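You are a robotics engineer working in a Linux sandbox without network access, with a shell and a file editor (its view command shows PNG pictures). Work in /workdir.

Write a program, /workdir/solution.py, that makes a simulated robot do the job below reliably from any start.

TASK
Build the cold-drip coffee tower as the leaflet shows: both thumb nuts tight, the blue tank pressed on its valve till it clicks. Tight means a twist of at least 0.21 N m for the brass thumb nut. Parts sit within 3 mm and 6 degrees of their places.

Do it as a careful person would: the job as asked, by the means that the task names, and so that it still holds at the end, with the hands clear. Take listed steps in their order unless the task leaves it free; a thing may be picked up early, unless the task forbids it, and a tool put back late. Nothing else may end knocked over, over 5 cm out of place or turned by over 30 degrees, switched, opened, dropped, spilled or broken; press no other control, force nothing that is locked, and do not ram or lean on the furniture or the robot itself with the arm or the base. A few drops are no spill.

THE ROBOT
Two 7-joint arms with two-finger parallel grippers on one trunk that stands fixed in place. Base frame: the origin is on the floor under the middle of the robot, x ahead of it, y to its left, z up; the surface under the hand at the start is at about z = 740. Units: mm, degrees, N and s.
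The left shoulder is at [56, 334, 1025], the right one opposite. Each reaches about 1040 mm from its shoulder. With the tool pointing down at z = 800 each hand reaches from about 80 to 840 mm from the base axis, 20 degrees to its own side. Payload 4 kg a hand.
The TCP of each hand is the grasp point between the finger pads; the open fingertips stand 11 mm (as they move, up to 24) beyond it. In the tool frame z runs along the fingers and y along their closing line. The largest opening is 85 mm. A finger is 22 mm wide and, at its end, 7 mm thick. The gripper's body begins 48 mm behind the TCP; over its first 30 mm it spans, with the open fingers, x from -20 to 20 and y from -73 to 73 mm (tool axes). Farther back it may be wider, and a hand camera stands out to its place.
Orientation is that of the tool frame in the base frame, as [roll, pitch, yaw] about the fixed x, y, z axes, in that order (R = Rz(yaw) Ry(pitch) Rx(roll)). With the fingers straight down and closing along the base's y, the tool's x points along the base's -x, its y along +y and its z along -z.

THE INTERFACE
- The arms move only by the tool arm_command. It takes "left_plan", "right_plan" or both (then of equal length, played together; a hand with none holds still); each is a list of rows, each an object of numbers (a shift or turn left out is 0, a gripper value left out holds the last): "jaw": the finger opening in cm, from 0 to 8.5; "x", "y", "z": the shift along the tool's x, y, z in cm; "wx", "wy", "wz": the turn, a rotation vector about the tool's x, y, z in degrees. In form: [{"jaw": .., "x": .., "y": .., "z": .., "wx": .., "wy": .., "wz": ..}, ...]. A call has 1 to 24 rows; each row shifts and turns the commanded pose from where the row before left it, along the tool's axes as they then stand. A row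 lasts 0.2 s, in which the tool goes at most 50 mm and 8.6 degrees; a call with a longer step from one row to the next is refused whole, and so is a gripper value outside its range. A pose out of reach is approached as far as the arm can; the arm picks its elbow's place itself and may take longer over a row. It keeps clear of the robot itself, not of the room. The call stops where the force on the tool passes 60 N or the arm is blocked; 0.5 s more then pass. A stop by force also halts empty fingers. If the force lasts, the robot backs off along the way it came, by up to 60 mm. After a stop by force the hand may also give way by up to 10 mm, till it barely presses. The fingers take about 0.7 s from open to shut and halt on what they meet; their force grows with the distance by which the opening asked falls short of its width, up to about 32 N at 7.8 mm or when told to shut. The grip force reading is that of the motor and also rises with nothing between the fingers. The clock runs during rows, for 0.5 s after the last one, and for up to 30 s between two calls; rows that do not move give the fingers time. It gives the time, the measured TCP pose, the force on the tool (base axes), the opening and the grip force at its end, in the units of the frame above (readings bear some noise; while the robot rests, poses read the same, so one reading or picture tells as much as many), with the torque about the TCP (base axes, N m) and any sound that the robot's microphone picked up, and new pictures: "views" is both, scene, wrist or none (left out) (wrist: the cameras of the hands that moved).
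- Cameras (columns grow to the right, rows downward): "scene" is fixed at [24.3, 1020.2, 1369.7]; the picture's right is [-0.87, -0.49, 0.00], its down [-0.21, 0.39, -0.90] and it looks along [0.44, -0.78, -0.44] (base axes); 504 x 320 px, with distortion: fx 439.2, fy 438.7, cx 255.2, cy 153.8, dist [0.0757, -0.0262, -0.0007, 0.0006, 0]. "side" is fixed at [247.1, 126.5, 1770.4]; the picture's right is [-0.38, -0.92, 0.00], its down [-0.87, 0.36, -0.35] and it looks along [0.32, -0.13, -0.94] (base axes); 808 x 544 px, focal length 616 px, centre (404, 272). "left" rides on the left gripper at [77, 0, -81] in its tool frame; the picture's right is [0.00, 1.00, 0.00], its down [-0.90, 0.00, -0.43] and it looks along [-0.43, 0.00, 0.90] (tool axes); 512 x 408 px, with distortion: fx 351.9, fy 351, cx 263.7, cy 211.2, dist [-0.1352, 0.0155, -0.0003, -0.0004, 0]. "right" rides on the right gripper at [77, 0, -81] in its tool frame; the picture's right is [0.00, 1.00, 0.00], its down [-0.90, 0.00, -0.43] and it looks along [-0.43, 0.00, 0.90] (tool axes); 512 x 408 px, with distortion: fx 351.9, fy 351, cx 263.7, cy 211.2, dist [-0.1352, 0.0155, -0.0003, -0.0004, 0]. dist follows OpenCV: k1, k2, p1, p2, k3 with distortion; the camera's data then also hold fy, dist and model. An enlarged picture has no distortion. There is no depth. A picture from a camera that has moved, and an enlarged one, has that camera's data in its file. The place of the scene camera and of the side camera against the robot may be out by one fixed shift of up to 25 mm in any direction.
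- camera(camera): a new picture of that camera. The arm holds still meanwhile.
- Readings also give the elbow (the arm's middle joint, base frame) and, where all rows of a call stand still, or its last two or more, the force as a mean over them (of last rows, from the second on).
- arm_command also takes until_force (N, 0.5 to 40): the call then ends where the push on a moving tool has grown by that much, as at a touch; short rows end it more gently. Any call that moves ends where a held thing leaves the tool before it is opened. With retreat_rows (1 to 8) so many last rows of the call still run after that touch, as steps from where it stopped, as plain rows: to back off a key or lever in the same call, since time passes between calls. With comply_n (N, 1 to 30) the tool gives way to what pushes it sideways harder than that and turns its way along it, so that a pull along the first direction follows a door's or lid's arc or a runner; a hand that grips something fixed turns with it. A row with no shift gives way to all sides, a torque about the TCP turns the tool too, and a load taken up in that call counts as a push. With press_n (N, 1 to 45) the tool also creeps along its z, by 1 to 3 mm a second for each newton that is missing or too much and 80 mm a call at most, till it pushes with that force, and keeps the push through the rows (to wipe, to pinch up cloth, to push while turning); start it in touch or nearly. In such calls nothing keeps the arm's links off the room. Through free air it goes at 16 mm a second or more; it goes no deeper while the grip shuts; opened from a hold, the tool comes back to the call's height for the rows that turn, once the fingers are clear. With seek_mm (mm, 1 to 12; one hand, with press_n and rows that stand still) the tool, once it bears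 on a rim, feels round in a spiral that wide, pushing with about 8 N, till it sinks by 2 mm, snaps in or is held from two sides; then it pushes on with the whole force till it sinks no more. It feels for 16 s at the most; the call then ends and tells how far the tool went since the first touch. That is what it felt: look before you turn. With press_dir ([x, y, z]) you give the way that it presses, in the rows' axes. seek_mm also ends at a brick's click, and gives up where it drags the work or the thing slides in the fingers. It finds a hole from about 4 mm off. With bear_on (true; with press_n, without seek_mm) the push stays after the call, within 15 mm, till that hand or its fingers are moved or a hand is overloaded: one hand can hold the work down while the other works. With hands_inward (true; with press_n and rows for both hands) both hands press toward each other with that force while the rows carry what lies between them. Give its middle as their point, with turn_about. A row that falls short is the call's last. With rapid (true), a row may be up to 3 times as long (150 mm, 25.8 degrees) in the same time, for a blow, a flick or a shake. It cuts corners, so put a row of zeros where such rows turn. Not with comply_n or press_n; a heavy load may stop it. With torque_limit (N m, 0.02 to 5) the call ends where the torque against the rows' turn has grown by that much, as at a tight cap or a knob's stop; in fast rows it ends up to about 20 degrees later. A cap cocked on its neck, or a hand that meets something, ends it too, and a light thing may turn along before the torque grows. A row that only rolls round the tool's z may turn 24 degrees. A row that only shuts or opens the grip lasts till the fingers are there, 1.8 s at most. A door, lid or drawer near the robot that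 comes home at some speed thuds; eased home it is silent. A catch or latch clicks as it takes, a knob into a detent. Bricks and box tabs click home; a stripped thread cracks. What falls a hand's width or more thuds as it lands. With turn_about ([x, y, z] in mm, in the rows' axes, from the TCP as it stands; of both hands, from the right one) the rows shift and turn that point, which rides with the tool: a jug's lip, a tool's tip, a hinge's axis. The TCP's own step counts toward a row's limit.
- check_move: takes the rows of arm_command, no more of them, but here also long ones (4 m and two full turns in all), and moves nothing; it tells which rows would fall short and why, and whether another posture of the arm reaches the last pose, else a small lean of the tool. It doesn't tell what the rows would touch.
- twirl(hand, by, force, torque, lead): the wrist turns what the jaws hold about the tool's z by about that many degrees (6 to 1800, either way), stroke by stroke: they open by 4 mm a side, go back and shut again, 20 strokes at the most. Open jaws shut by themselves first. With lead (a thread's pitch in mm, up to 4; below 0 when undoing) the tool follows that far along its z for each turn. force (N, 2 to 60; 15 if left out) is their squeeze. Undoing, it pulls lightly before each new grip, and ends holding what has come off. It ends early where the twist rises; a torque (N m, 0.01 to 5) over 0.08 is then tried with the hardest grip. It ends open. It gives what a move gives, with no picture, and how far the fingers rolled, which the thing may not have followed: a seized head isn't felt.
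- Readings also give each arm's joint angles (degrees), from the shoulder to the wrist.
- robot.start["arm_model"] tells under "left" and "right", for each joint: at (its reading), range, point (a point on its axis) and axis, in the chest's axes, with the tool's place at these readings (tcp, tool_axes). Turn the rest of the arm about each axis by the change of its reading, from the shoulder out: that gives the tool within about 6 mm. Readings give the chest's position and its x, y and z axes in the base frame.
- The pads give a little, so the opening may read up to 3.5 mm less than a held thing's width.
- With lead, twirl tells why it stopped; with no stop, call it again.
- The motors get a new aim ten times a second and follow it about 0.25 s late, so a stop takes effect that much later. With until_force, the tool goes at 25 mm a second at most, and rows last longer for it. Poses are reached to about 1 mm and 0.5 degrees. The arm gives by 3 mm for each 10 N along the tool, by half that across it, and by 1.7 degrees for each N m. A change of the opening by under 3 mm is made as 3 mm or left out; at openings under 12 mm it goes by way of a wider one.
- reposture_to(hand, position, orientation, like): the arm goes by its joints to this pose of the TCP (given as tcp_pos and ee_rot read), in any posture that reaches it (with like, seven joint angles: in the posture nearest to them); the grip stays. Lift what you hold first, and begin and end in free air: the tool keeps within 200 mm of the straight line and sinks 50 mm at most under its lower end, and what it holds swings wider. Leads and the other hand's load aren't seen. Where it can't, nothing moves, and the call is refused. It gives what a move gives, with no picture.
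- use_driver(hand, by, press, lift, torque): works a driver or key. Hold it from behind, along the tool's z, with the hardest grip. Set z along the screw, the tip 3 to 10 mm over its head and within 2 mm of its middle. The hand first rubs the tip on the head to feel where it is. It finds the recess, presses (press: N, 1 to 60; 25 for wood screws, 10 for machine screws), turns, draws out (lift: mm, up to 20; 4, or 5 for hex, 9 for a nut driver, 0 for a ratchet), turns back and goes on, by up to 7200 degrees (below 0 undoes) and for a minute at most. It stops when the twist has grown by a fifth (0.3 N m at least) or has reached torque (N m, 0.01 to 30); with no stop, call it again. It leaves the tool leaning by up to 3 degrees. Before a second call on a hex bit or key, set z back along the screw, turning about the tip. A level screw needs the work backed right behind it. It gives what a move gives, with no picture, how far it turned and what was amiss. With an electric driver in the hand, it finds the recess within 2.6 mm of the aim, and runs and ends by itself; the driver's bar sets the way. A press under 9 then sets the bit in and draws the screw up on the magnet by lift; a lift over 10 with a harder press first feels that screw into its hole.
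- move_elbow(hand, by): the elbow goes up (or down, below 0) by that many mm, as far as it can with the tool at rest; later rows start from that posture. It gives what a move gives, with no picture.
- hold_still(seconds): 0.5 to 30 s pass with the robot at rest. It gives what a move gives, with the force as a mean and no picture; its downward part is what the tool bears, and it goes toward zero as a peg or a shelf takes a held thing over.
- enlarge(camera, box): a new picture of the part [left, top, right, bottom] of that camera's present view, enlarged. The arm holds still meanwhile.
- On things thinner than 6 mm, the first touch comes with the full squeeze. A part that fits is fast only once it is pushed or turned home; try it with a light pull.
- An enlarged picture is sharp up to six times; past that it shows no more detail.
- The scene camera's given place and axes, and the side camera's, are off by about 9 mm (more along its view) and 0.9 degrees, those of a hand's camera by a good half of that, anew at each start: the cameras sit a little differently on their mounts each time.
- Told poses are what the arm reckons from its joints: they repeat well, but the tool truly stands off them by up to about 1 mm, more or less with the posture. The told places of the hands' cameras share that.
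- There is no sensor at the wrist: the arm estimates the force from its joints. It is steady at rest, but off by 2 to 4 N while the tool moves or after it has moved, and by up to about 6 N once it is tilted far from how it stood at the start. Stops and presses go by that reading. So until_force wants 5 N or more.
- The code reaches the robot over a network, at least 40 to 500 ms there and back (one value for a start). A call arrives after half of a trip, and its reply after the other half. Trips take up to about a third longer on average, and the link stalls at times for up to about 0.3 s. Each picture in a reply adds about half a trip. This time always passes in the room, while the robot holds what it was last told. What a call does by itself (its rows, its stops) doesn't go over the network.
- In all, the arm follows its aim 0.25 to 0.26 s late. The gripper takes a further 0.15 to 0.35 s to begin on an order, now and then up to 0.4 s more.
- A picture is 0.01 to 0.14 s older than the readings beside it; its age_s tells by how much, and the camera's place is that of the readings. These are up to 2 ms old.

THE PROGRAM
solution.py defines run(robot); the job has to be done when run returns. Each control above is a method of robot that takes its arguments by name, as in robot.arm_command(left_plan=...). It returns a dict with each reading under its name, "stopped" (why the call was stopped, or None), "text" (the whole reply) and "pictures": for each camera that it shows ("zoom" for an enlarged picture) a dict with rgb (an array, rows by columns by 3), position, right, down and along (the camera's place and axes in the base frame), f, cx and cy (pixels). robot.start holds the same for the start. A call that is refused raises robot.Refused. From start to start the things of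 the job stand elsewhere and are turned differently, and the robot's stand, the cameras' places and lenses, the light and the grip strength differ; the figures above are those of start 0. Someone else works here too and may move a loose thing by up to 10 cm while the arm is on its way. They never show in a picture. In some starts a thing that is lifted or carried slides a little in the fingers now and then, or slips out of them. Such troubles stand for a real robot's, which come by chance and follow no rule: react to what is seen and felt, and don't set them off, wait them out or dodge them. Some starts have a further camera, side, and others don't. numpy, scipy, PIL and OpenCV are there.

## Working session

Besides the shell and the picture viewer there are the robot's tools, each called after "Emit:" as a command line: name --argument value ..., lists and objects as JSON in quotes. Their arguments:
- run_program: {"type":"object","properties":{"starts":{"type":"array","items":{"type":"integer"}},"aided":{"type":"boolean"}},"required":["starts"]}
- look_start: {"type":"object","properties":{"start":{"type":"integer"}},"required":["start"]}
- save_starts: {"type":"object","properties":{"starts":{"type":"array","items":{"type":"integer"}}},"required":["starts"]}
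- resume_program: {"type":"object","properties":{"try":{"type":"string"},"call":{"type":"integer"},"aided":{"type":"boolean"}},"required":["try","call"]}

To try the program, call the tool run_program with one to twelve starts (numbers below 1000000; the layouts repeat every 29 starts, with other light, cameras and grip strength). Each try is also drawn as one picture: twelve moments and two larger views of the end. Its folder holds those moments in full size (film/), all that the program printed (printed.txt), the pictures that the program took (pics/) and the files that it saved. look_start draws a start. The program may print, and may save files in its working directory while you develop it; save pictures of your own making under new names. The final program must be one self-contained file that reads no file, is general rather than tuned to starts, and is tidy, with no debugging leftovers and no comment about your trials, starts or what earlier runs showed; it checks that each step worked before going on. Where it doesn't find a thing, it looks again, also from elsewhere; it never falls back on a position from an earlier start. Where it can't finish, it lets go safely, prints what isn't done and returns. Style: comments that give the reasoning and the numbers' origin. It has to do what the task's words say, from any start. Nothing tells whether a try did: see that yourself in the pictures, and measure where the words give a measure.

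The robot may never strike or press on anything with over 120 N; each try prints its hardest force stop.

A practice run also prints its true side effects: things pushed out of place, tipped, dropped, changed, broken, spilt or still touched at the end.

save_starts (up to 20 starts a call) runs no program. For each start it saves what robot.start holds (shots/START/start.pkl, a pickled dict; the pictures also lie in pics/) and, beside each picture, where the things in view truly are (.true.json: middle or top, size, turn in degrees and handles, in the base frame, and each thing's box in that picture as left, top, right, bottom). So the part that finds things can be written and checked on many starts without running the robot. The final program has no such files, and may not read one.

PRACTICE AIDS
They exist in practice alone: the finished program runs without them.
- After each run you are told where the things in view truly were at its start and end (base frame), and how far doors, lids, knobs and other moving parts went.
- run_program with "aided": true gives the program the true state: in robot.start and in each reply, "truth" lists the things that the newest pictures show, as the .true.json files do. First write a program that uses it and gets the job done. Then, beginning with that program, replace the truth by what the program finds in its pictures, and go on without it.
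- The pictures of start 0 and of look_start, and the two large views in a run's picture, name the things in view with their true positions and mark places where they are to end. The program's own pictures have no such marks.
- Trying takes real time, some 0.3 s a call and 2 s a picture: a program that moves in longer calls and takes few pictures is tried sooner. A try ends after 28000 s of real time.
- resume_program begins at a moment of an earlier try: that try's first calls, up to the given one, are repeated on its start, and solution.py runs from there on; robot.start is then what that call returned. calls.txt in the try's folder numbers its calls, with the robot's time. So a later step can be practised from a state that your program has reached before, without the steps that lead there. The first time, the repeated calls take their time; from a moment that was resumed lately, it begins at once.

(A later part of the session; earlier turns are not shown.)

View /workdir/pics/a.png

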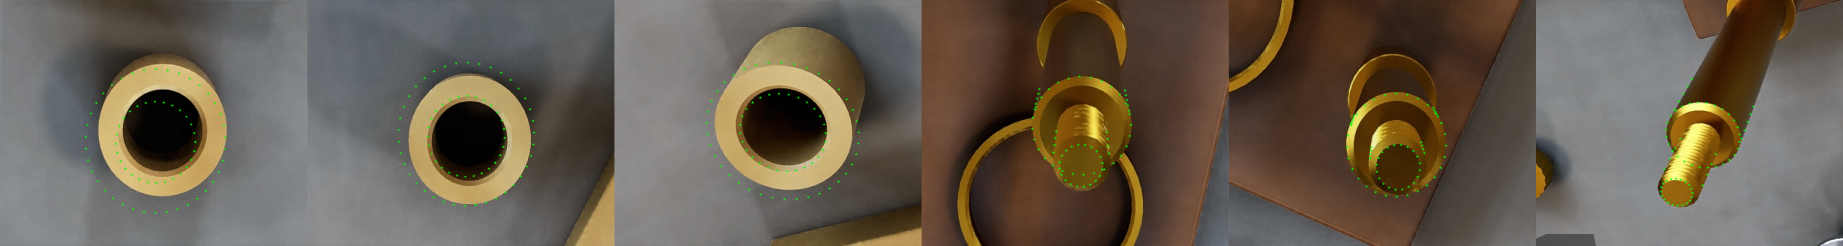

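```bash
cd /workdir && wc -l src/* dev/*.py && cat mk.sh && cat src/a_model.py
```

```text
   361 src/a_model.py
   168 src/b_vision.py
   156 src/c_arm.py
   105 src/d_plan.py
    75 src/e_find.py
   483 src/f_job.py
    98 src/z_dev.py
    34 dev/e1.py
    21 dev/e2.py
    44 dev/e3.py
    26 dev/e4.py
    36 dev/e5.py
    20 dev/e6.py
    14 dev/e7.py
    43 dev/lib0.py
   109 dev/lib1.py
    74 dev/meas.py
    48 dev/meas2.py
    33 dev/meas3.py
    25 dev/rec.py
    49 dev/sim.py
     6 dev/t1.py
    20 dev/t10.py
    25 dev/t2.py
    11 dev/t3.py
    39 dev/t4.py
    16 dev/t5.py
     7 dev/t6.py
     3 dev/t7.py
     7 dev/t8.py
    17 dev/t9.py
     7 dev/tr.py
    12 dev/x_dims.py
    13 dev/x_survey.py
  2205 total
#!/bin/bash
cd /workdir/src
cat [a-y]_*.py > ../final.py
if [ "$1" = final ]; then cp ../final.py ../solution.py; else cat ../final.py z_dev.py $1 > ../solution.py; fi
python3 -m py_compile ../solution.py
"""Builds the cold-drip coffee tower with the two hand cameras.

The table is surveyed, each camera's mount is calibrated, and the parts are
stacked in the leaflet's order. Every part is looked at before it is gripped,
in the hand, and in its seat. Lengths are mm, angles degrees, forces N.

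A hand's pose is (x, y, z, azimuth, pitch): the azimuth is the direction of the
camera's side of the gripper, and the pitch swings the fingertips that way. The
closing line stays level, so a part set down at the pitch it was picked with
stands upright.
"""
from collections import Counter
from contextlib import contextmanager, suppress
from copy import copy
from dataclasses import dataclass, field, replace
from itertools import combinations

import cv2
import numpy as np
from scipy.ndimage import maximum_filter
from scipy.optimize import least_squares, milp
from scipy.spatial import ConvexHull
from scipy.spatial.transform import Rotation

TABLE = 740.0


class Trouble(Exception):
    """A step did not work out; the message says how."""


# ---------------------------------------------------------------- geometry

def wrap(angle):
    return (angle + 180) % 360 - 180


def heading(angle):
    """Level unit vectors for an array of azimuths."""
    a = np.radians(angle)
    return np.stack([np.cos(a), np.sin(a), 0 * a], -1)


def unit(v):
    return v / np.linalg.norm(v, axis=-1, keepdims=True)


def spin(rotvec):
    return Rotation.from_rotvec(rotvec, degrees=True).as_matrix()


def angle_about(a, b, axis):
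    return np.degrees(np.arctan2((np.cross(a, b) * axis).sum(-1), (a * b).sum(-1)))


def tool_axes(pose):
    """The tool's axes, as columns, for an array of poses."""
    out = heading(pose[..., 3])
    pitch = np.radians(pose[..., 4:5])
    x = out * np.cos(pitch) + UP * np.sin(pitch)
    z = out * np.sin(pitch) - UP * np.cos(pitch)
    return np.stack([x, np.cross(z, x), z], -1)


def moved(pose, shift):
    return pose + np.append(shift, [0, 0])


def grid(*axes):
    return np.stack(np.meshgrid(*axes, indexing="ij"), -1).reshape(-1, len(axes))


def spaced(low, high, step):
    return np.linspace(low, high, int(np.ceil((high - low) / step)) + 1)


UP = np.array([0.0, 0.0, 1.0])

# ------------------------------------------------------------------- parts

ALL, NEAR, FAR = 0, 1, -1  # the half of a rim that the part itself leaves in view
POST = 70.0                # the posts stand this far to each side of the ring


@dataclass(frozen=True)
class Kind:
    """A part's shape in its own frame: origin under its middle, x along it."""
    solids: tuple        # (x, half length, half width, rounding, top)
    rims: tuple = ()     # circular edges (x, radius, height, half in view)
    walls: tuple = ()    # cylinders seen in outline (x, radius, bottom, top)
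    lines: tuple = ()    # straight edges (from, to)
    face: tuple = ()     # a circle on which its colour shows (x, radius, height)
    tint: tuple = ()     # log ratios of that colour to the table's: green, red/green, blue/green
    width: float = 0.0   # its width where it is gripped
    tip: float = 0.0     # the fingertips' height over its foot
    offset: float = 0.0  # the grip's distance from its middle, camera side
    lean: float = 45.0   # the largest pitch that it can be seated with
    seat: float = 0.0    # its foot's height over the table in the tower
    lead: float = 0.0    # the way down from the first possible touch to the seat

    @property
    def oblong(self):
        return self.solids[0][1] > 0

    @property
    def top(self):
        return max(solid[4] for solid in self.solids)

    @property
    def radius(self):
        return max(np.hypot(s[1], s[2]) + s[3] for s in self.solids)


def cylinder(radius, top, x=0.0):
    return x, 0.0, 0.0, radius, top


def outline(half_length, half_width, z):
    corners = [(half_length * a, half_width * b, z) for a, b in ((1, 1), (-1, 1), (-1, -1), (1, -1))]
    return tuple(zip(corners, corners[1:] + corners[:1]))


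def at_posts(*features):
    return tuple((x, *rest) for x in (-POST, POST) for rest in features)


# The sizes are measured on the parts from several sides, to about 0.2 mm.
KINDS = {
    "base": Kind(
        face=(0, 21, 22), tint=(-0.8, 0.39, -0.33),
        solids=((0, 100, 55, 0, 22), cylinder(33, 29))
        + at_posts((0, 0, 11, 113), (0, 0, 8, 196), (0, 0, 4, 218)),
        rims=((0, 29.5, 29, ALL), (0, 33, 29, ALL))
        + at_posts((11, 22, NEAR), (11, 113, NEAR), (8, 195, ALL), (3, 218, ALL)),
        walls=at_posts((11, 22, 112), (8, 113, 195), (4, 196, 217)),
        lines=outline(100, 55, 22), width=66, tip=23.5),
    "post": Kind(
        solids=(cylinder(8, 218),),
        rims=((0, 3, 218, ALL), (0, 8, 195, ALL)),
        walls=((0, 8, 170, 195), (0, 4, 196, 217))),
    "carafe": Kind(
        face=(0, 14, 3), tint=(-0.15, -0.06, 0.04),
        solids=(cylinder(28.5, 60),),
        rims=((0, 28.5, 60, ALL), (0, 25.5, 60, ALL), (0, 28.7, 50, ALL), (0, 28.7, 40, ALL),
              (0, 28.5, 3, NEAR)),
        width=57, tip=40, seat=22, lead=7),
    "funnel": Kind(
        face=(0, 14, 6), tint=(-1.6, 0, 0.07),
        solids=(cylinder(28.5, 16),),
        rims=((0, 28.5, 16, ALL), (0, 25, 16, ALL), (0, 18, 8, FAR), (0, 5, 0, ALL),
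              (0, 28.5, 8, NEAR)),
        width=57, tip=7.5, seat=74, lead=8),
    "dark board": Kind(
        face=(42, 14, 12), tint=(-0.5, 0.35, -0.3),
        solids=((0, 90, 29, 0, 12),),
        rims=((0, 22.4, 12, ALL),) + at_posts((8.5, 12, ALL)),
        lines=outline(90, 29, 12), width=58, tip=2, offset=22, seat=112, lead=106),
    "cup": Kind(
        face=(0, 14, 22), tint=(-0.8, 0.55, -0.78),
        solids=(cylinder(27, 54),),
        rims=((0, 27, 54, ALL), (0, 24, 53.2, ALL), (0, 24, 26.5, ALL), (0, 18.7, 21.5, FAR),
              (0, 27, 21.5, NEAR)),
        width=54, tip=36, seat=102, lead=22),
    "filter": Kind(
        face=(0, 13, 3), tint=(-0.2, -0.03, 0.09),
        solids=(cylinder(18, 3), cylinder(6.4, 42)),
        rims=((0, 18, 2.5, ALL), (0, 6.4, 40.5, ALL), (0, 5.5, 41.5, ALL), (0, 6.3, 29.7, NEAR)),
        walls=((0, 6.4, 30, 40),), width=13, tip=32, lean=5, seat=105.5, lead=51),
    "spreader": Kind(
        face=(0, 21, 10), tint=(0.32, 0.04, -0.03),
        solids=(cylinder(28.1, 15),),
        rims=((0, 28.1, 15, ALL), (0, 25, 15, ALL), (0, 20, 6.5, FAR), (0, 28.1, 7, NEAR)),
        width=56, tip=6.5, seat=149, lead=7),
    "pale board": Kind(
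        face=(42, 14, 12), tint=(0.45, 0.13, -0.35),
        solids=((0, 90, 29, 0, 12),),
        rims=((0, 8.4, 12, ALL),) + at_posts((4.5, 12, ALL)),
        lines=outline(90, 29, 12), width=58, tip=2, seat=196, lead=22),
    "nut": Kind(
        face=(0, 9.5, 14), tint=(-0.1, 0.3, -1.25),
        solids=(cylinder(14, 14),),
        rims=((0, 13.7, 14, ALL), (0, 4.4, 14, ALL), (0, 13.6, 4, NEAR)),
        width=28, tip=3, lean=0, seat=215, lead=3),
    "valve": Kind(
        face=(0, 13, 26), tint=(0, 0.05, -0.07),
        solids=(cylinder(19, 26), cylinder(7, 42)),
        rims=((0, 18.8, 26, ALL), (0, 5.7, 42, ALL), (0, 7, 41, ALL), (0, 7, 32, NEAR)),
        walls=((0, 7, 26, 41),), width=14, tip=29, seat=186, lead=22),
    "tank": Kind(
        face=(0, 14, 33), tint=(-0.6, -0.52, 0.42),
        solids=(cylinder(28.5, 66),),
        rims=((0, 28.5, 66, ALL), (0, 25.5, 65.3, ALL), (0, 28.5, 1, NEAR), (0, 25.5, 12, FAR)),
        walls=((0, 28.5, 0, 66),), width=57, tip=42, seat=212, lead=16),
    "lid": Kind(
        face=(0, 19, 12), tint=(-0.8, 0.4, -0.34),
        solids=(cylinder(28.5, 12), cylinder(8, 24)),
        rims=((0, 28.5, 11.2, ALL), (0, 6, 24, ALL), (0, 8, 22, ALL), (0, 8, 12, NEAR)),
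        width=16, tip=14, seat=271, lead=7),
    "tube": Kind(
        face=(0, 12, 30), tint=(0.4, 0.13, -0.35),
        solids=(cylinder(15, 30),),
        rims=((0, 15, 30, ALL), (0, 8.5, 30, ALL))),
    "leaflet": Kind(
        solids=tuple((97 + d / 2, 97 - d / 2, 210, 0, 2 * d + 45) for d in range(0, 111, 22)),
        lines=(((0, -210, 0), (0, 210, 0)), ((0, -210, 0), (100, -210, 198)), ((0, 210, 0), (100, 210, 198)))),
}


@dataclass(eq=False)
class Thing:
    name: str
    place: np.ndarray  # the middle of its foot
    axes: np.ndarray = field(default_factory=lambda: np.eye(3))

    @property
    def kind(self):
        return KINDS[self.name]

    @property
    def yaw(self):
        return np.degrees(np.arctan2(self.axes[1, 0], self.axes[0, 0]))

    def to_world(self, points):
        return self.place + np.asarray(points, float) @ self.axes.T

    def footing(self, index=0):
        """Points round the foot of one of its solids."""
        x, half_length, half_width, radius, _ = self.kind.solids[index]
        if radius:
            return self.to_world([x, 0, 0] + radius * heading(spaced(0, 340, 20)))
        sides = [np.linspace(a, b, 20) for a, b in outline(half_length, half_width, 0)]
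        return self.to_world([x, 0, 0] + np.vstack(sides))

    def bodies(self):
        """For each of its solids, points whose hull holds it."""
        return [np.vstack([self.footing(i), self.footing(i) + solid[4] * self.axes[:, 2]])
                for i, solid in enumerate(self.kind.solids)]

    def corners(self):
        return np.vstack(self.bodies())

    def overlaps(self, other):
        return any(next(a.gaps(np.vstack([b.place, (b.place + 3 * b.footing()) / 4])))[0].min() <= 0
                   for a, b in ((self, other), (other, self)))

    def gaps(self, points, posts_only=False):
        """For each of its solids: the points' level distance from it, and its top."""
        local = (points - self.place) @ self.axes
        for x, half_length, half_width, radius, top in self.kind.solids:
            if posts_only and x == 0:
                continue
            along = np.maximum(abs(local[..., 0] - x) - half_length, 0)
            across = np.maximum(abs(local[..., 1]) - half_width, 0)
            yield np.hypot(along, across) - radius, self.place[2] + top

    def edges(self, eye):
        """Points on the edges that an eye there sees, and the edges' directions."""
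        kind, eye = self.kind, (eye - self.place) @ self.axes
        points, tangents, lines = [], [], list(kind.lines)
        for x, radius, z, half in kind.rims:
            out = heading(np.linspace(0, 360, int(16 + 1.5 * radius), endpoint=False))
            rim = [x, 0, z] + radius * out
            seen = half * ((eye - rim) * out).sum(1) >= 0
            points.append(rim[seen])
            tangents.append(np.cross(UP, out[seen]))
        for x, radius, bottom, top in kind.walls:
            distance = np.hypot(eye[0] - x, eye[1])
            if distance > 2 * radius:
                toward, aside = np.arctan2(eye[1], eye[0] - x), np.arccos(radius / distance)
                for out in heading(np.degrees([toward - aside, toward + aside])):
                    lines.append(([x, 0, bottom] + radius * out, [x, 0, top] + radius * out))
        for a, b in np.array(lines, float):
            count = int(np.clip(np.linalg.norm(b - a) / 5, 4, 24))
            points.append(np.linspace(a, b, count + 2)[1:-1])
            tangents.append(np.tile(unit(b - a), (count, 1)))
        return self.to_world(np.vstack(points)), np.vstack(tangents) @ self.axes.T


def standing(name, xy, yaw=0.0, height=0.0):
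    return Thing(name, np.array([xy[0], xy[1], TABLE + height], float), spin(UP * yaw))


# -------------------------------------------------------------------- hand

UPPER_ARM, FOREARM, WRIST = 420.8, 314.4, 309.5  # from the robot's arm model


def tip_length(opening):
    """How far the fingertips stand beyond the TCP; the linkage advances them as they shut."""
    return np.interp(opening, [10, 28, 40, 57, 70, 85], [24.3, 23.5, 22.3, 19.5, 16, 11])


def finger_points(opening, side):
    """The outside of one finger with its links, in the tool frame."""
    inner, tip = opening / 2, tip_length(opening)
    # Corners of its side view as (half thickness in x, y, z).
    corners = np.array([(11, inner, tip - 38), (11, inner, tip), (11, inner + 7, tip),
                        (11, inner + 13, tip - 7), (13.5, inner + 15, tip - 32),
                        (14, min(inner + 35, 75), tip - 45), (14, max(inner + 35, 69), -73),
                        (14, max(inner + 35, 69), -90), (20, 38, -105), (20, 0, -48)])
    profile = np.vstack([np.linspace(a, b, int(np.linalg.norm(b - a) / 8) + 1, endpoint=False)
                         for a, b in zip(corners, np.roll(corners, -1, 0))])
    return np.vstack([profile * [x, side, 1] for x in (-1, 0, 1)])


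def hand_points(opening):
    """Points on those faces of the hand that can come down on something."""
    def slab(x0, x1, half_width, *levels):
        return grid(spaced(x0, x1, 8), spaced(-half_width, half_width, 8), levels)

    ring = heading(spaced(0, 348, 12))
    body = [radius * ring + UP * z for radius, z in
            ((28, -105), (38, -105), (38, -125), (42, -150), (46, -190), (46, -240), (50, -300))]
    return np.vstack([finger_points(opening, 1), finger_points(opening, -1), *body,
                      slab(63, 98, 14, -83), slab(35, 63, 10, -112),     # camera and its strut
                      slab(-55, -31, 18, -84), slab(-55, -55, 18, -122),  # cable box
                      slab(40, 80, 47, -145)])                            # the arm's vision module


def posture(side, pose):
    """Joint angles, shoulder-to-wrist distance, elbow and wrist for an array of poses.

    The elbow is taken as up and 15 degrees outward, as the arm likes to stand.
    """
    axes = tool_axes(pose)
    shoulder = np.array([58, 335 * side, 1025])
    wrist = pose[..., :3] - WRIST * axes[..., 2]
    stretch = np.linalg.norm(wrist - shoulder, axis=-1, keepdims=True)
    line = (wrist - shoulder) / stretch
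    outward = unit(np.cross(UP, line))
    rise = np.cos(np.radians(15)) * np.cross(line, outward) + np.sin(np.radians(15)) * side * outward
    along = np.minimum((UPPER_ARM ** 2 - FOREARM ** 2 + stretch ** 2) / (2 * stretch), UPPER_ARM - 1)
    elbow = shoulder + along * line + np.sqrt(UPPER_ARM ** 2 - along ** 2) * rise
    upper, fore, fingers = unit(elbow - shoulder), unit(wrist - elbow), axes[..., 2]
    hinges = [unit(np.cross(a, b)) for a, b in ((UP, upper), (upper, fore), (fore, fingers))]
    joints = np.stack([
        -side * np.degrees(np.arctan2(upper[..., 1], upper[..., 0])), angle_about(UP, upper, hinges[0]),
        side * angle_about(hinges[0], hinges[1], upper), angle_about(upper, fore, hinges[1]),
        side * angle_about(hinges[1], hinges[2], fore), angle_about(fore, fingers, hinges[2]),
        side * angle_about(hinges[2], -axes[..., 1], fingers)], -1)
    return joints, stretch[..., 0], elbow, wrist


def skew(thing, azimuth):
    """How far an azimuth is off a board's length, whichever end it points to."""
    return wrap(2 * (azimuth - thing.yaw)) / 2 * thing.name.endswith("board")


def grip_pose(thing, azimuth, pitch):
    """The poses that put the pads on a thing, for arrays of azimuths and pitches."""
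    kind = thing.kind
    azimuth, pitch = np.broadcast_arrays(azimuth, pitch)
    pose = np.stack([0 * pitch, 0 * pitch, 0 * pitch, azimuth, pitch], -1).astype(float)
    axes = tool_axes(pose)
    # A pitched pad touches nearer its low corner, so that it still covers flat parts.
    corner = np.minimum(7, pitch / 5)[..., None]
    height = kind.tip + (11 - corner) * np.sin(np.radians(pitch))[..., None]
    offset = kind.offset * heading(azimuth - skew(thing, azimuth))
    pose[..., :3] = (thing.place + height * UP + offset
                     + corner * axes[..., 0] - tip_length(kind.width - 1) * axes[..., 2])
    return pose
```

```bash
cd /workdir && cat src/b_vision.py src/c_arm.py
```

```text
# ------------------------------------------------------------------ vision

SLIDE = np.eye(6)[:2]           # twists (shift, turn) of a round thing on a level
SLIDE_TURN = np.eye(6)[[0, 1, 5]]


class View:
    """An enlarged (so undistorted) picture of a hand camera."""

    def __init__(self, picture, arm):
        self.arm, self.rgb = arm, picture["rgb"]
        self.focal, self.centre = picture["f"], np.array([picture["cx"], picture["cy"]])
        self.told_place = np.array(picture["position"], float)
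        self.told_axes = np.array([picture[k] for k in ("right", "down", "along")], float)
        self.clear = np.ones(self.rgb.shape[:2], np.float32)
        for side in (1, -1):
            finger = finger_points(arm.opening, side)
            self.hide([arm.to_world(finger[(finger[:, 2] > -50) & (abs(finger[:, 1]) >= arm.opening / 2)])])

    @property
    def eye(self):
        return self.told_place + self.arm.mount[:3] @ self.told_axes

    def project(self, points):
        axes = spin(self.arm.mount[3:]) @ self.told_axes
        local = (points - self.eye) @ axes.T
        return self.focal * local[..., :2] / np.maximum(local[..., 2:], 1) + self.centre

    def hide(self, bodies):
        """Marks the parts of the picture that bodies with these corners cover."""
        self.clear, self.fields = self.clear.copy(), {}
        for corners in bodies:
            hull = cv2.convexHull(np.clip(self.project(corners), -9000, 9000).astype(np.int32))
            cv2.fillConvexPoly(self.clear, hull, 0)
        return self

    def sample(self, image, pixels):
        flat = pixels.reshape(-1, pixels.shape[-2], 2).astype(np.float32)
        rows = [cv2.remap(image, flat[i:i + 30000], None, cv2.INTER_LINEAR) for i in range(0, len(flat), 30000)]
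        return np.concatenate(rows).reshape(pixels.shape[:-1] + image.shape[2:])

    def edge_field(self, blur):
        """Edge directions as double-angle vectors, so that grain averages to nothing.

        Each edge is divided by the edge energy round it. Clear glass then counts as
        much as black plastic, whatever the light.
        """
        if 0 not in self.fields:
            image = cv2.GaussianBlur(self.rgb.astype(np.float32), (0, 0), 0.8)
            gx, gy = cv2.Scharr(image, -1, 1, 0) / 32, cv2.Scharr(image, -1, 0, 1) / 32
            xx, yy, xy = (gx * gx).sum(2), (gy * gy).sum(2), (gx * gy).sum(2)
            around = cv2.GaussianBlur(xx + yy, (0, 0), 3) + 3 * np.median(xx + yy) + 0.5
            self.fields[0] = np.dstack([xx - yy, 2 * xy]) * (self.clear / around)[..., None]
        if blur not in self.fields:
            self.fields[blur] = cv2.GaussianBlur(self.fields[0], (0, 0), blur)
        return self.fields[blur]

    def edge_match(self, points, tangents, blur=0):
        """How well an edge runs through each point: about 2 on a clean one, 0 on none."""
        pixels = self.project(points)
        dx, dy = np.moveaxis(self.project(points + 0.2 * tangents) - pixels, -1, 0)
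        found = self.sample(self.edge_field(blur), pixels)
        return (found[..., 0] * (dy * dy - dx * dx) - found[..., 1] * 2 * dx * dy) / (dx * dx + dy * dy + 1e-9)

    def circle_match(self, radius):
        """For each pixel, how well an edge runs round it at that many pixels."""
        y, x = np.mgrid[-int(radius) - 1:int(radius) + 2, -int(radius) - 1:int(radius) + 2]
        squared = x * x + y * y + 1e-6
        ring = np.maximum(0, 1 - abs(np.sqrt(squared) - radius))
        return sum(cv2.filter2D(self.edge_field(0.6)[..., i], -1, ring * wave / squared / ring.sum())
                   for i, wave in enumerate((x * x - y * y, 2 * x * y)))

    def shows(self, points):
        """The share of the points that are in the picture and not hidden."""
        return self.sample(self.clear, self.project(points)).mean()

    def colour(self, points):
        """The median log colour of the points in view, as green, red/green, blue/green."""
        pixels = self.project(points)
        seen = self.sample(self.rgb, pixels)[self.sample(self.clear, pixels) > 0.99]
        if len(seen) < 4:
            return np.full(3, np.nan)
        red, green, blue = np.median(np.log(seen + 12.0), 0)  # the 12 tames the grain in black
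        return np.array([green, red - green, blue - green])

    def tint(self, thing):
        """A thing's colour against the table round it, which cancels exposure and cast."""
        x, radius, z = thing.kind.face
        out = thing.footing() - thing.place
        return (self.colour(thing.to_world([x, 0, z] + radius * heading(spaced(0, 345, 15))))
                - self.colour(thing.place + out + 22 * unit(out)))

    def fit(self, thing, twists, spans):
        """Moves a model along the given twists till its edges lie on the picture's.

        Returns the moved thing and its mean edge match, 0 if it is mostly hidden.
        """
        points, tangents = thing.edges(self.eye)
        pivot = points.mean(0)
        pixel = np.linalg.norm(pivot - self.eye) / self.focal
        # Turns count by how far they move the thing's rim.
        per_unit = np.hypot(np.linalg.norm(twists[:, :3], axis=1),
                            np.radians(thing.kind.radius) * np.linalg.norm(twists[:, 3:], axis=1))
        spans = np.array(spans) * per_unit

        def matches(tries, step):
            motion = (tries / per_unit) @ twists
            turns = spin(motion[:, 3:]).transpose(0, 2, 1)
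            match = self.edge_match((points - pivot) @ turns + (pivot + motion[:, :3])[:, None],
                                    tangents @ turns, max(0.6, round(0.5 * step / pixel, 1)))
            return match.mean(1)

        # A coarse search, whose best few peaks and the first guess are each refined.
        step = max(1.0, 1.5 * pixel, (np.prod(2 * spans) / 1500) ** (1 / len(spans)))
        ticks = [np.arange(-n, n + 1) * step for n in np.ceil(spans / step)]
        tries = grid(*ticks)
        score = matches(tries, step)
        peaks = np.flatnonzero(score == maximum_filter(score.reshape([len(t) for t in ticks]), 3).ravel())
        best = np.vstack([0 * spans, tries[peaks[np.argsort(-score[peaks])[:3]]]])
        while step > 0.3 * pixel:
            step /= 2
            tries = best[:, None] + grid(*[[-step, 0, step]] * len(spans))
            score = matches(np.vstack(tries), step).reshape(len(best), -1)
            best = tries[np.arange(len(best)), score.argmax(1)]
        motion = best[(score.max(1) - 0.1 * np.linalg.norm(best / spans.max(), axis=1)).argmax()] / per_unit @ twists
        turn = spin(motion[3:])
        found = Thing(thing.name, pivot + motion[:3] + turn @ (thing.place - pivot), turn @ thing.axes)
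        points, tangents = found.edges(self.eye)
        seen = self.sample(self.clear, self.project(points)).sum()
        return found, self.edge_match(points, tangents, 0.6).sum() / max(seen, 0.35 * len(points))


# The hand's turn against the arm, its height, and its shift back and aside from a mark.
# Near and far sights part a turn of the camera from a shift; sights in the picture's
# corners give its roll and its shift along the view.
CALIBRATION_POSES = ((-105, 100, 60, 0), (-105, 110, 0, 60), (-105, 270, 0, 0),
                     (0, 270, 40, 110), (0, 270, 40, -110), (0, 100, 0, 0),
                     (105, 100, 60, 0), (105, 110, 0, -60), (105, 270, 0, 0))


def solve_mount(arm, mark, views):
    """Sets the mount and the mark's place so that all sights agree; False if they don't."""
    middle = mark.kind.rims[0][2] * UP
    for span in (13, 2, 1):
        sights = []
        for view in views:
            found, match = view.fit(mark, np.eye(6)[:3], [span, span, span / 2])
            if match > FOUND:
                sights.append((view, view.project(found.to_world(middle)), np.linalg.norm(found.to_world(middle) - view.eye)))
        if len(sights) < len(views) - 2:
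            break

        def misses(x):
            arm.mount, point = x[:6], np.append(x[6:], TABLE) + middle
            rows = [np.append((view.project(point) - pixel) * distance / view.focal,
                              0.2 * (np.linalg.norm(point - view.eye) - distance))  # size gives distance less well
                    for view, pixel, distance in sights]
            return np.concatenate(rows + [x[:3] * 0.03, x[3:6] * 0.2])

        result = least_squares(misses, np.append(arm.mount, mark.place[:2]), loss="soft_l1", f_scale=0.3)
        arm.mount, mark.place = result.x[:6], np.append(result.x[6:], TABLE)
    else:
        if np.percentile(abs(result.fun), 90) < 0.6:
            return True
    arm.mount = np.zeros(6)
    return False


# --------------------------------------------------------------------- arm

MAX_STRETCH = 727.0  # shoulder to wrist; the elbow is then still bent by 17 degrees


class Arm:
    """One arm with its gripper and camera.

    Rows are relative, so a move to a pose starts from the measured one. That is
    right in free air only; in contact the arm is shifted by given amounts.
    """

    def __init__(self, robot, name, readings):
        self.robot, self.name, self.readings = robot, name, readings
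        self.side = 1 if name == "left" else -1
        self.mount = np.zeros(6)  # the camera's true shift and turn, in its own axes
        self.load = None          # the thing in the fingers
        self.hold = None          # its place and axes in the tool frame
        self.bias = np.zeros(3)   # how far a sight of it in the air is off, in that frame
        self.match = 0.0          # its edge match when it was gripped
        lens = robot.start["pictures"][name]
        self.lens = lens
        self.lens_place = (np.array(lens["position"]) - self.place) @ self.axes
        self.lens_axes = np.array([lens[k] for k in ("right", "down", "along")]) @ self.axes

    def reading(self, key):
        return self.readings[f"{self.name}_{key}"]

    @property
    def place(self):
        return np.array(self.reading("tcp_pos"), float)

    @property
    def axes(self):
        return Rotation.from_euler("xyz", self.reading("ee_rot"), degrees=True).as_matrix()

    @property
    def pose(self):
        axes = self.axes
        return np.append(self.place, np.degrees([np.arctan2(axes[0, 1], -axes[1, 1]),
                                                 np.arctan2(axes[2, 0], -axes[2, 2])]))

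    @property
    def opening(self):
        return self.reading("width")

    @property
    def holding(self):
        return self.load is not None and self.opening > self.load.kind.width - 5

    def to_world(self, points):
        return self.place + points @ self.axes.T

    def held(self):
        """Where the load is now."""
        place, axes = self.hold
        return Thing(self.load.name, self.to_world(place), self.axes @ axes)

    def note_hold(self, thing):
        self.hold = (thing.place - self.place) @ self.axes, self.axes.T @ thing.axes

    def call(self, control, **arguments):
        reply = getattr(self.robot, control)(**arguments)
        self.readings.update(reply)
        return reply

    def play(self, frames, jaw=None, **options):
        """Runs through (place, axes) frames, the first being where the tool is.

        Returns why the arm stopped, or None.
        """
        rows = []
        for (place, axes), (next_place, next_axes) in zip(frames, frames[1:]):
            shift = (next_place - place) @ axes / 10
            turn = Rotation.from_matrix(axes.T @ next_axes).as_rotvec(degrees=True)
            rows.append(dict(zip(("x", "y", "z", "wx", "wy", "wz"), map(float, [*shift, *turn]))))
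        if jaw is not None:
            rows[0]["jaw"] = float(jaw) / 10
        for first in range(0, len(rows), 24):
            reply = self.call("arm_command", **{f"{self.name}_plan": rows[first:first + 24]}, **options)
            if reply["stopped"]:
                return reply["stopped"]
        return None

    def follow(self, path, speed=40.0, **options):
        """Follows a list of poses, the first being the present one, easing in and out."""
        path = np.array(path, float)
        steps = np.diff(path, axis=0)
        rows = np.maximum(np.linalg.norm(steps[:, :3], axis=1) / speed, np.linalg.norm(steps[:, 3:], axis=1) / 7)
        clock = np.append(0, np.cumsum(rows + 1e-6))
        pace = np.ones(1) / 3
        while pace.sum() < clock[-1]:
            ramp = np.arange(1, len(pace) + 2) / 3
            pace = np.minimum(1, np.minimum(ramp, ramp[::-1]))
        ticks = np.cumsum(pace) * clock[-1] / pace.sum()
        poses = np.stack([np.interp(ticks, clock, column) for column in path.T], -1)
        return self.play([(self.place, self.axes), *zip(poses[:, :3], tool_axes(poses))], **options)

    def move_to(self, pose, **options):
        start = self.pose
        start[3] = pose[3] + wrap(start[3] - pose[3])
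        return self.follow([start, pose], **options)

    def shift(self, vector, speed=30.0, **options):
        count = int(np.ceil(np.linalg.norm(vector) / speed + 1e-6))
        return self.play([(self.place + vector * i / count, self.axes) for i in range(count + 1)], **options)

    def settle(self, pose):
        """Brings the tool within 0.3 mm of a pose.

        The joints stick for steps under about 1 mm, so each correction is made at the
        end of a 4 mm swing that always comes from the same side.
        """
        goal = tool_axes(pose)
        swing = 4 * heading(self.bearing(pose) + 135) + 4 * UP
        for attempt in range(7):
            miss = pose[:3] - self.place
            twist = Rotation.from_matrix(goal @ self.axes.T).as_rotvec(degrees=True)
            if np.hypot(*miss[:2]) < 0.3 and abs(miss[2]) < 1 and np.linalg.norm(twist) < 0.3:
                return
            gain = 0.7 if attempt else 1.0
            away = self.place + swing, spin(UP) @ self.axes
            self.play([(self.place, self.axes), away, away,
                       (self.place + gain * miss, spin(gain * twist) @ self.axes)])

    def set_jaw(self, opening):
        return self.play([(self.place, self.axes)] * 2, jaw=opening)

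    def bearing(self, pose):
        return np.degrees(np.arctan2(pose[..., 1] - 335 * self.side, pose[..., 0] - 58))

    def reposture(self, pose):
        """Goes to a pose by the joints, into the posture that the planner counts on."""
        self.call("reposture_to", hand=self.name, position=pose[:3].tolist(),
                  orientation=Rotation.from_matrix(tool_axes(pose)).as_euler("xyz", degrees=True).tolist(),
                  like=posture(self.side, pose)[0].tolist())

    def look(self, points=None, margin=0.0):
        """A picture of all that the camera sees, or enlarged round the given points."""
        size = np.array(self.lens["rgb"].shape[1::-1], float)
        low, high = np.zeros(2), size
        if points is not None:
            local = ((points - self.place) @ self.axes - self.lens_place) @ self.lens_axes.T
            local[:, 2] = np.maximum(local[:, 2], 20)
            pixels = cv2.projectPoints(local, np.zeros(3), np.zeros(3), np.array(
                [[self.lens["f"], 0, self.lens["cx"]], [0, self.lens["fy"], self.lens["cy"]], [0, 0, 1]]),
                np.array(self.lens["dist"], float))[0][:, 0]
            pad = margin * self.lens["f"] / local[:, 2].mean()
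            low, high = np.clip(pixels.min(0) - pad, 0, size), np.clip(pixels.max(0) + pad, 0, size)
            half = size / 2 * np.clip(((high - low) / size).max(), 1 / 6, 1)
            middle = np.clip((low + high) / 2, half, size - half)
            low, high = middle - half, middle + half
        reply = self.robot.enlarge(camera=self.name, box=[*map(float, low), *map(float, high)])
        return View(reply["pictures"]["zoom"], self)
```

```bash
cd /workdir && cat src/d_plan.py src/e_find.py
```

```text
# ---------------------------------------------------------------- planning

PITCHES = np.array([0, 5, 12, 20, 28, 36, 44])
CARRY = 80.0  # the least height of hand and load in transit: the tallest loose part has 66


def open_width(kind, askew=0.0):
    return min(85, kind.width + 16 + abs(askew) / 2)


def arm_points(side, poses, opening, load=()):
    """World points of hand, load (given in the tool frame) and forearm, for each pose."""
    points = np.vstack([hand_points(opening), *load])
    _, _, elbow, wrist = posture(side, poses)
    forearm = wrist[:, None] + np.linspace(-0.1, 0.7, 9)[:, None] * (elbow - wrist)[:, None] - 55 * UP
    aside = 30 * unit(np.cross(UP, elbow - wrist))[:, None]
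    return np.concatenate([poses[:, None, :3] + points @ tool_axes(poses).transpose(0, 2, 1),
                           forearm, forearm + aside, forearm - aside], 1)


def safe_height(points, poses, things):
    """The TCP heights at which those points pass well over or beside everything."""
    rise = TABLE + CARRY - points[..., 2].min(1)
    for thing in things:
        if thing.place[2] + thing.kind.top > TABLE + CARRY - 14:
            for gap, top in thing.gaps(points):
                rise = np.maximum(rise, np.where(gap < 22, top + 14 - points[..., 2], -np.inf).max(1))
    return poses[:, 2] + rise


def clearance(points, things, touched):
    """The least distance from each set of points to the things.

    All moves to and from a grip are vertical, so a thing counts as filling the space
    under it. Of the things that are meant to be touched, only the posts count.
    """
    least = np.full(len(points), 25.0)
    low, high = points.min((0, 1)), points.max((0, 1))
    for thing in things:
        reach = thing.kind.radius + 130 * (thing.name == "leaflet") + 25
        if (thing.place[:2] > low[:2] - reach).all() and (thing.place[:2] < high[:2] + reach).all():
            near = points[:, points[..., 2].min(0) < thing.place[2] + thing.kind.top + 25]
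            for gap, top in thing.gaps(near, posts_only=thing in touched):
                least = np.minimum(least, np.maximum(gap, near[..., 2] - top).min(1, initial=25))
    return least


def strain(side, poses):
    """A cost for postures near the arm's limits, infinite beyond them."""
    joints, stretch, _, _ = posture(side, poses)
    fine = ((stretch < MAX_STRETCH) & (joints[..., 3] < 138) & (abs(joints[..., 4]) < 95)
            & (joints[..., 5] > 15) & (joints[..., 5] < 110) & (abs(joints[..., 6]) < 150))
    return np.where(fine, (joints[..., 6] / 110) ** 2 + np.maximum(0, stretch - 695) / 15, np.inf)


def rate_grips(side, thing, things, touched=(), askew=0.0):
    """Azimuths for holding a thing at its place, and their costs by pitch and azimuth.

    A board is held with the hand along it. If the hand comes askew, the fingers swing
    the board square as they shut, and it needs room for that.
    """
    kind = thing.kind
    turns = np.arange(0, 360, 7.5)
    if thing.name.endswith("board"):
        turns = np.unique(grid([0, 180], [-askew, askew]).sum(1))
    azimuths = wrap(thing.yaw + turns)
    poses = grip_pose(thing, azimuths[None], PITCHES[:, None]).reshape(-1, 5)
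    cost = strain(side, poses) + poses[:, 4] / 12
    keep = np.isfinite(cost)
    if keep.any():
        poses = poses[keep]
        points = arm_points(side, poses, open_width(kind, askew))
        swung = thing.place + (thing.footing() - thing.place) @ spin(-skew(thing, poses[:, 3:4]) * UP)
        room = clearance(np.hstack([points, swung]) if askew else points, things, (thing, *touched))
        if thing.name != "base":  # which is never lifted
            points = np.hstack([points, swung])
        poses[:, 2] = np.maximum(poses[:, 2], safe_height(points, poses, things))
        cost[keep] += np.where(room > 3, 30 / np.maximum(room, 3), np.inf) + strain(side, poses)
    return azimuths, cost.reshape(len(PITCHES), -1)


@dataclass
class Move:
    """One pick and place."""
    cost: float
    arm: Arm = None
    pitch: float = 0.0
    azimuth: float = 0.0      # at the pick
    end_azimuth: float = 0.0
    goal: Thing = None


def best_move(starts, ends, goal, lean=90):
    """The cheapest hand and pitch, from rate_grips results by arm for both ends."""
    best = Move(np.inf)
    for arm, (azimuths, costs) in starts.items():
        end_azimuths, end_costs = ends[arm]
        totals = np.where(PITCHES <= lean, costs.min(1) + end_costs.min(1), np.inf)
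        i = totals.argmin()
        if totals[i] < best.cost:
            best = Move(totals[i], arm, PITCHES[i], azimuths[costs[i].argmin()],
                        end_azimuths[end_costs[i].argmin()], goal)
    return best


# ------------------------------------------------------------------ survey

LIKELY = 0.4  # the least likeness in a survey: a part that is there has 0.55 to 2
CELL = 4.0  # the step of the search over the table
CELLS = np.stack(np.meshgrid(np.arange(240, 1100, CELL), np.arange(-760, 760, CELL), TABLE, indexing="ij"), -1)[:, :, 0]


def tint_misfit(kind, tint):
    """How far a colour is from a kind's, in units of its spread over lights and views."""
    spread = np.array([0.25, 0.06, 0.08]) + 0.2 * np.abs(kind.tint)
    return np.linalg.norm((tint - kind.tint) / spread)


def find_leaflet(views):
    """The leaflet stands at the back, facing the robot; it is found by its foot and sides."""
    points, tangents = standing("leaflet", (0, 0)).edges(np.zeros(3))
    places = grid(spaced(660, 1080, 7), spaced(-420, 420, 7), [0])
    best = -np.inf, None
    for yaw in spaced(-16, 16, 2):
        turn = spin(UP * yaw).T
        match = sum(view.edge_match(points[::2] @ turn + places[:, None], tangents[::2] @ turn, 2.5).mean(1)
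                    for view in views if view.eye[0] > 650)
        best = max(best, (match.max(), standing("leaflet", places[match.argmax()], yaw)), key=lambda b: b[0])
    return best[1]


def likely_places(views, name, count):
    """Where the downward views agree on circles like a kind's first two rims."""
    votes, seen = 0, 1.0
    for view in views:
        for x, radius, height, _ in KINDS[name].rims[:2]:
            if x == 0:
                pixels = view.project(CELLS + height * UP)
                match = view.circle_match(radius * view.focal / (view.eye[2] - TABLE - height))
                # The widening allows for the cameras' mounts, which may not be known yet.
                votes = votes + view.sample(cv2.dilate(match, np.ones((7, 7))) * view.clear, pixels)
                seen = seen + view.sample(view.clear, pixels)
    score = cv2.GaussianBlur(votes / seen, (0, 0), 1)
    peaks = np.flatnonzero(score == cv2.dilate(score, np.ones((9, 9))))
    return CELLS.reshape(-1, 3)[peaks[np.argsort(-score.flat[peaks])[:count]]]


def examine(views, thing):
    """Fits a thing in the views that show it; returns its likeness, by edges and colour, and the thing."""
    shares = np.array([view.shows(thing.edges(view.eye)[0]) for view in views])
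    views = [views[i] for i in np.argsort(-shares)[:4] if shares[i] > 0.6]
    if views and thing.kind.oblong:
        thing = views[0].fit(thing, SLIDE_TURN, [8, 8, 90])[0]
    twists = SLIDE_TURN if thing.kind.oblong else SLIDE
    fits = [(view, *view.fit(thing, twists, [10, 10, 2][:len(twists)])) for view in views]
    tints = [tint for tint in (view.tint(found) for view, found, _ in fits) if np.isfinite(tint).all()]
    if not tints:
        return -np.inf, thing
    match = sum(match for *_, match in fits) / (len(fits) + 0.3)
    place = np.median([found.place for _, found, _ in fits], 0)
    return match - 0.15 * tint_misfit(thing.kind, np.median(tints, 0)), replace(thing, place=place)


def find_things(views, names, known):
    """The likeliest choice of things of these names that overlap neither each other nor the known ones."""
    views = [copy(view).hide([body for thing in known for body in thing.bodies()]) for view in views]
    sightings = [examine(views, standing(name, place))
                 for name in sorted(set(names)) for place in likely_places(views, name, 8)]
    sightings = [(likeness - LIKELY, thing) for likeness, thing in sightings
                 if likeness > LIKELY and not any(thing.overlaps(other) for other in known)]
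    if not sightings:
        return []
    gains, things = zip(*sightings)
    rules = [([thing.name == name for thing in things], names.count(name)) for name in set(names)]
    rules += [([thing in pair for thing in things], 1) for pair in combinations(things, 2) if Thing.overlaps(*pair)]
    members, limits = zip(*rules)
    choice = milp(-np.array(gains), integrality=1, bounds=(0, 1), constraints=(np.array(members, float), 0, limits))
    return [thing for thing, chosen in zip(things, choice.x) if chosen > 0.5]
```

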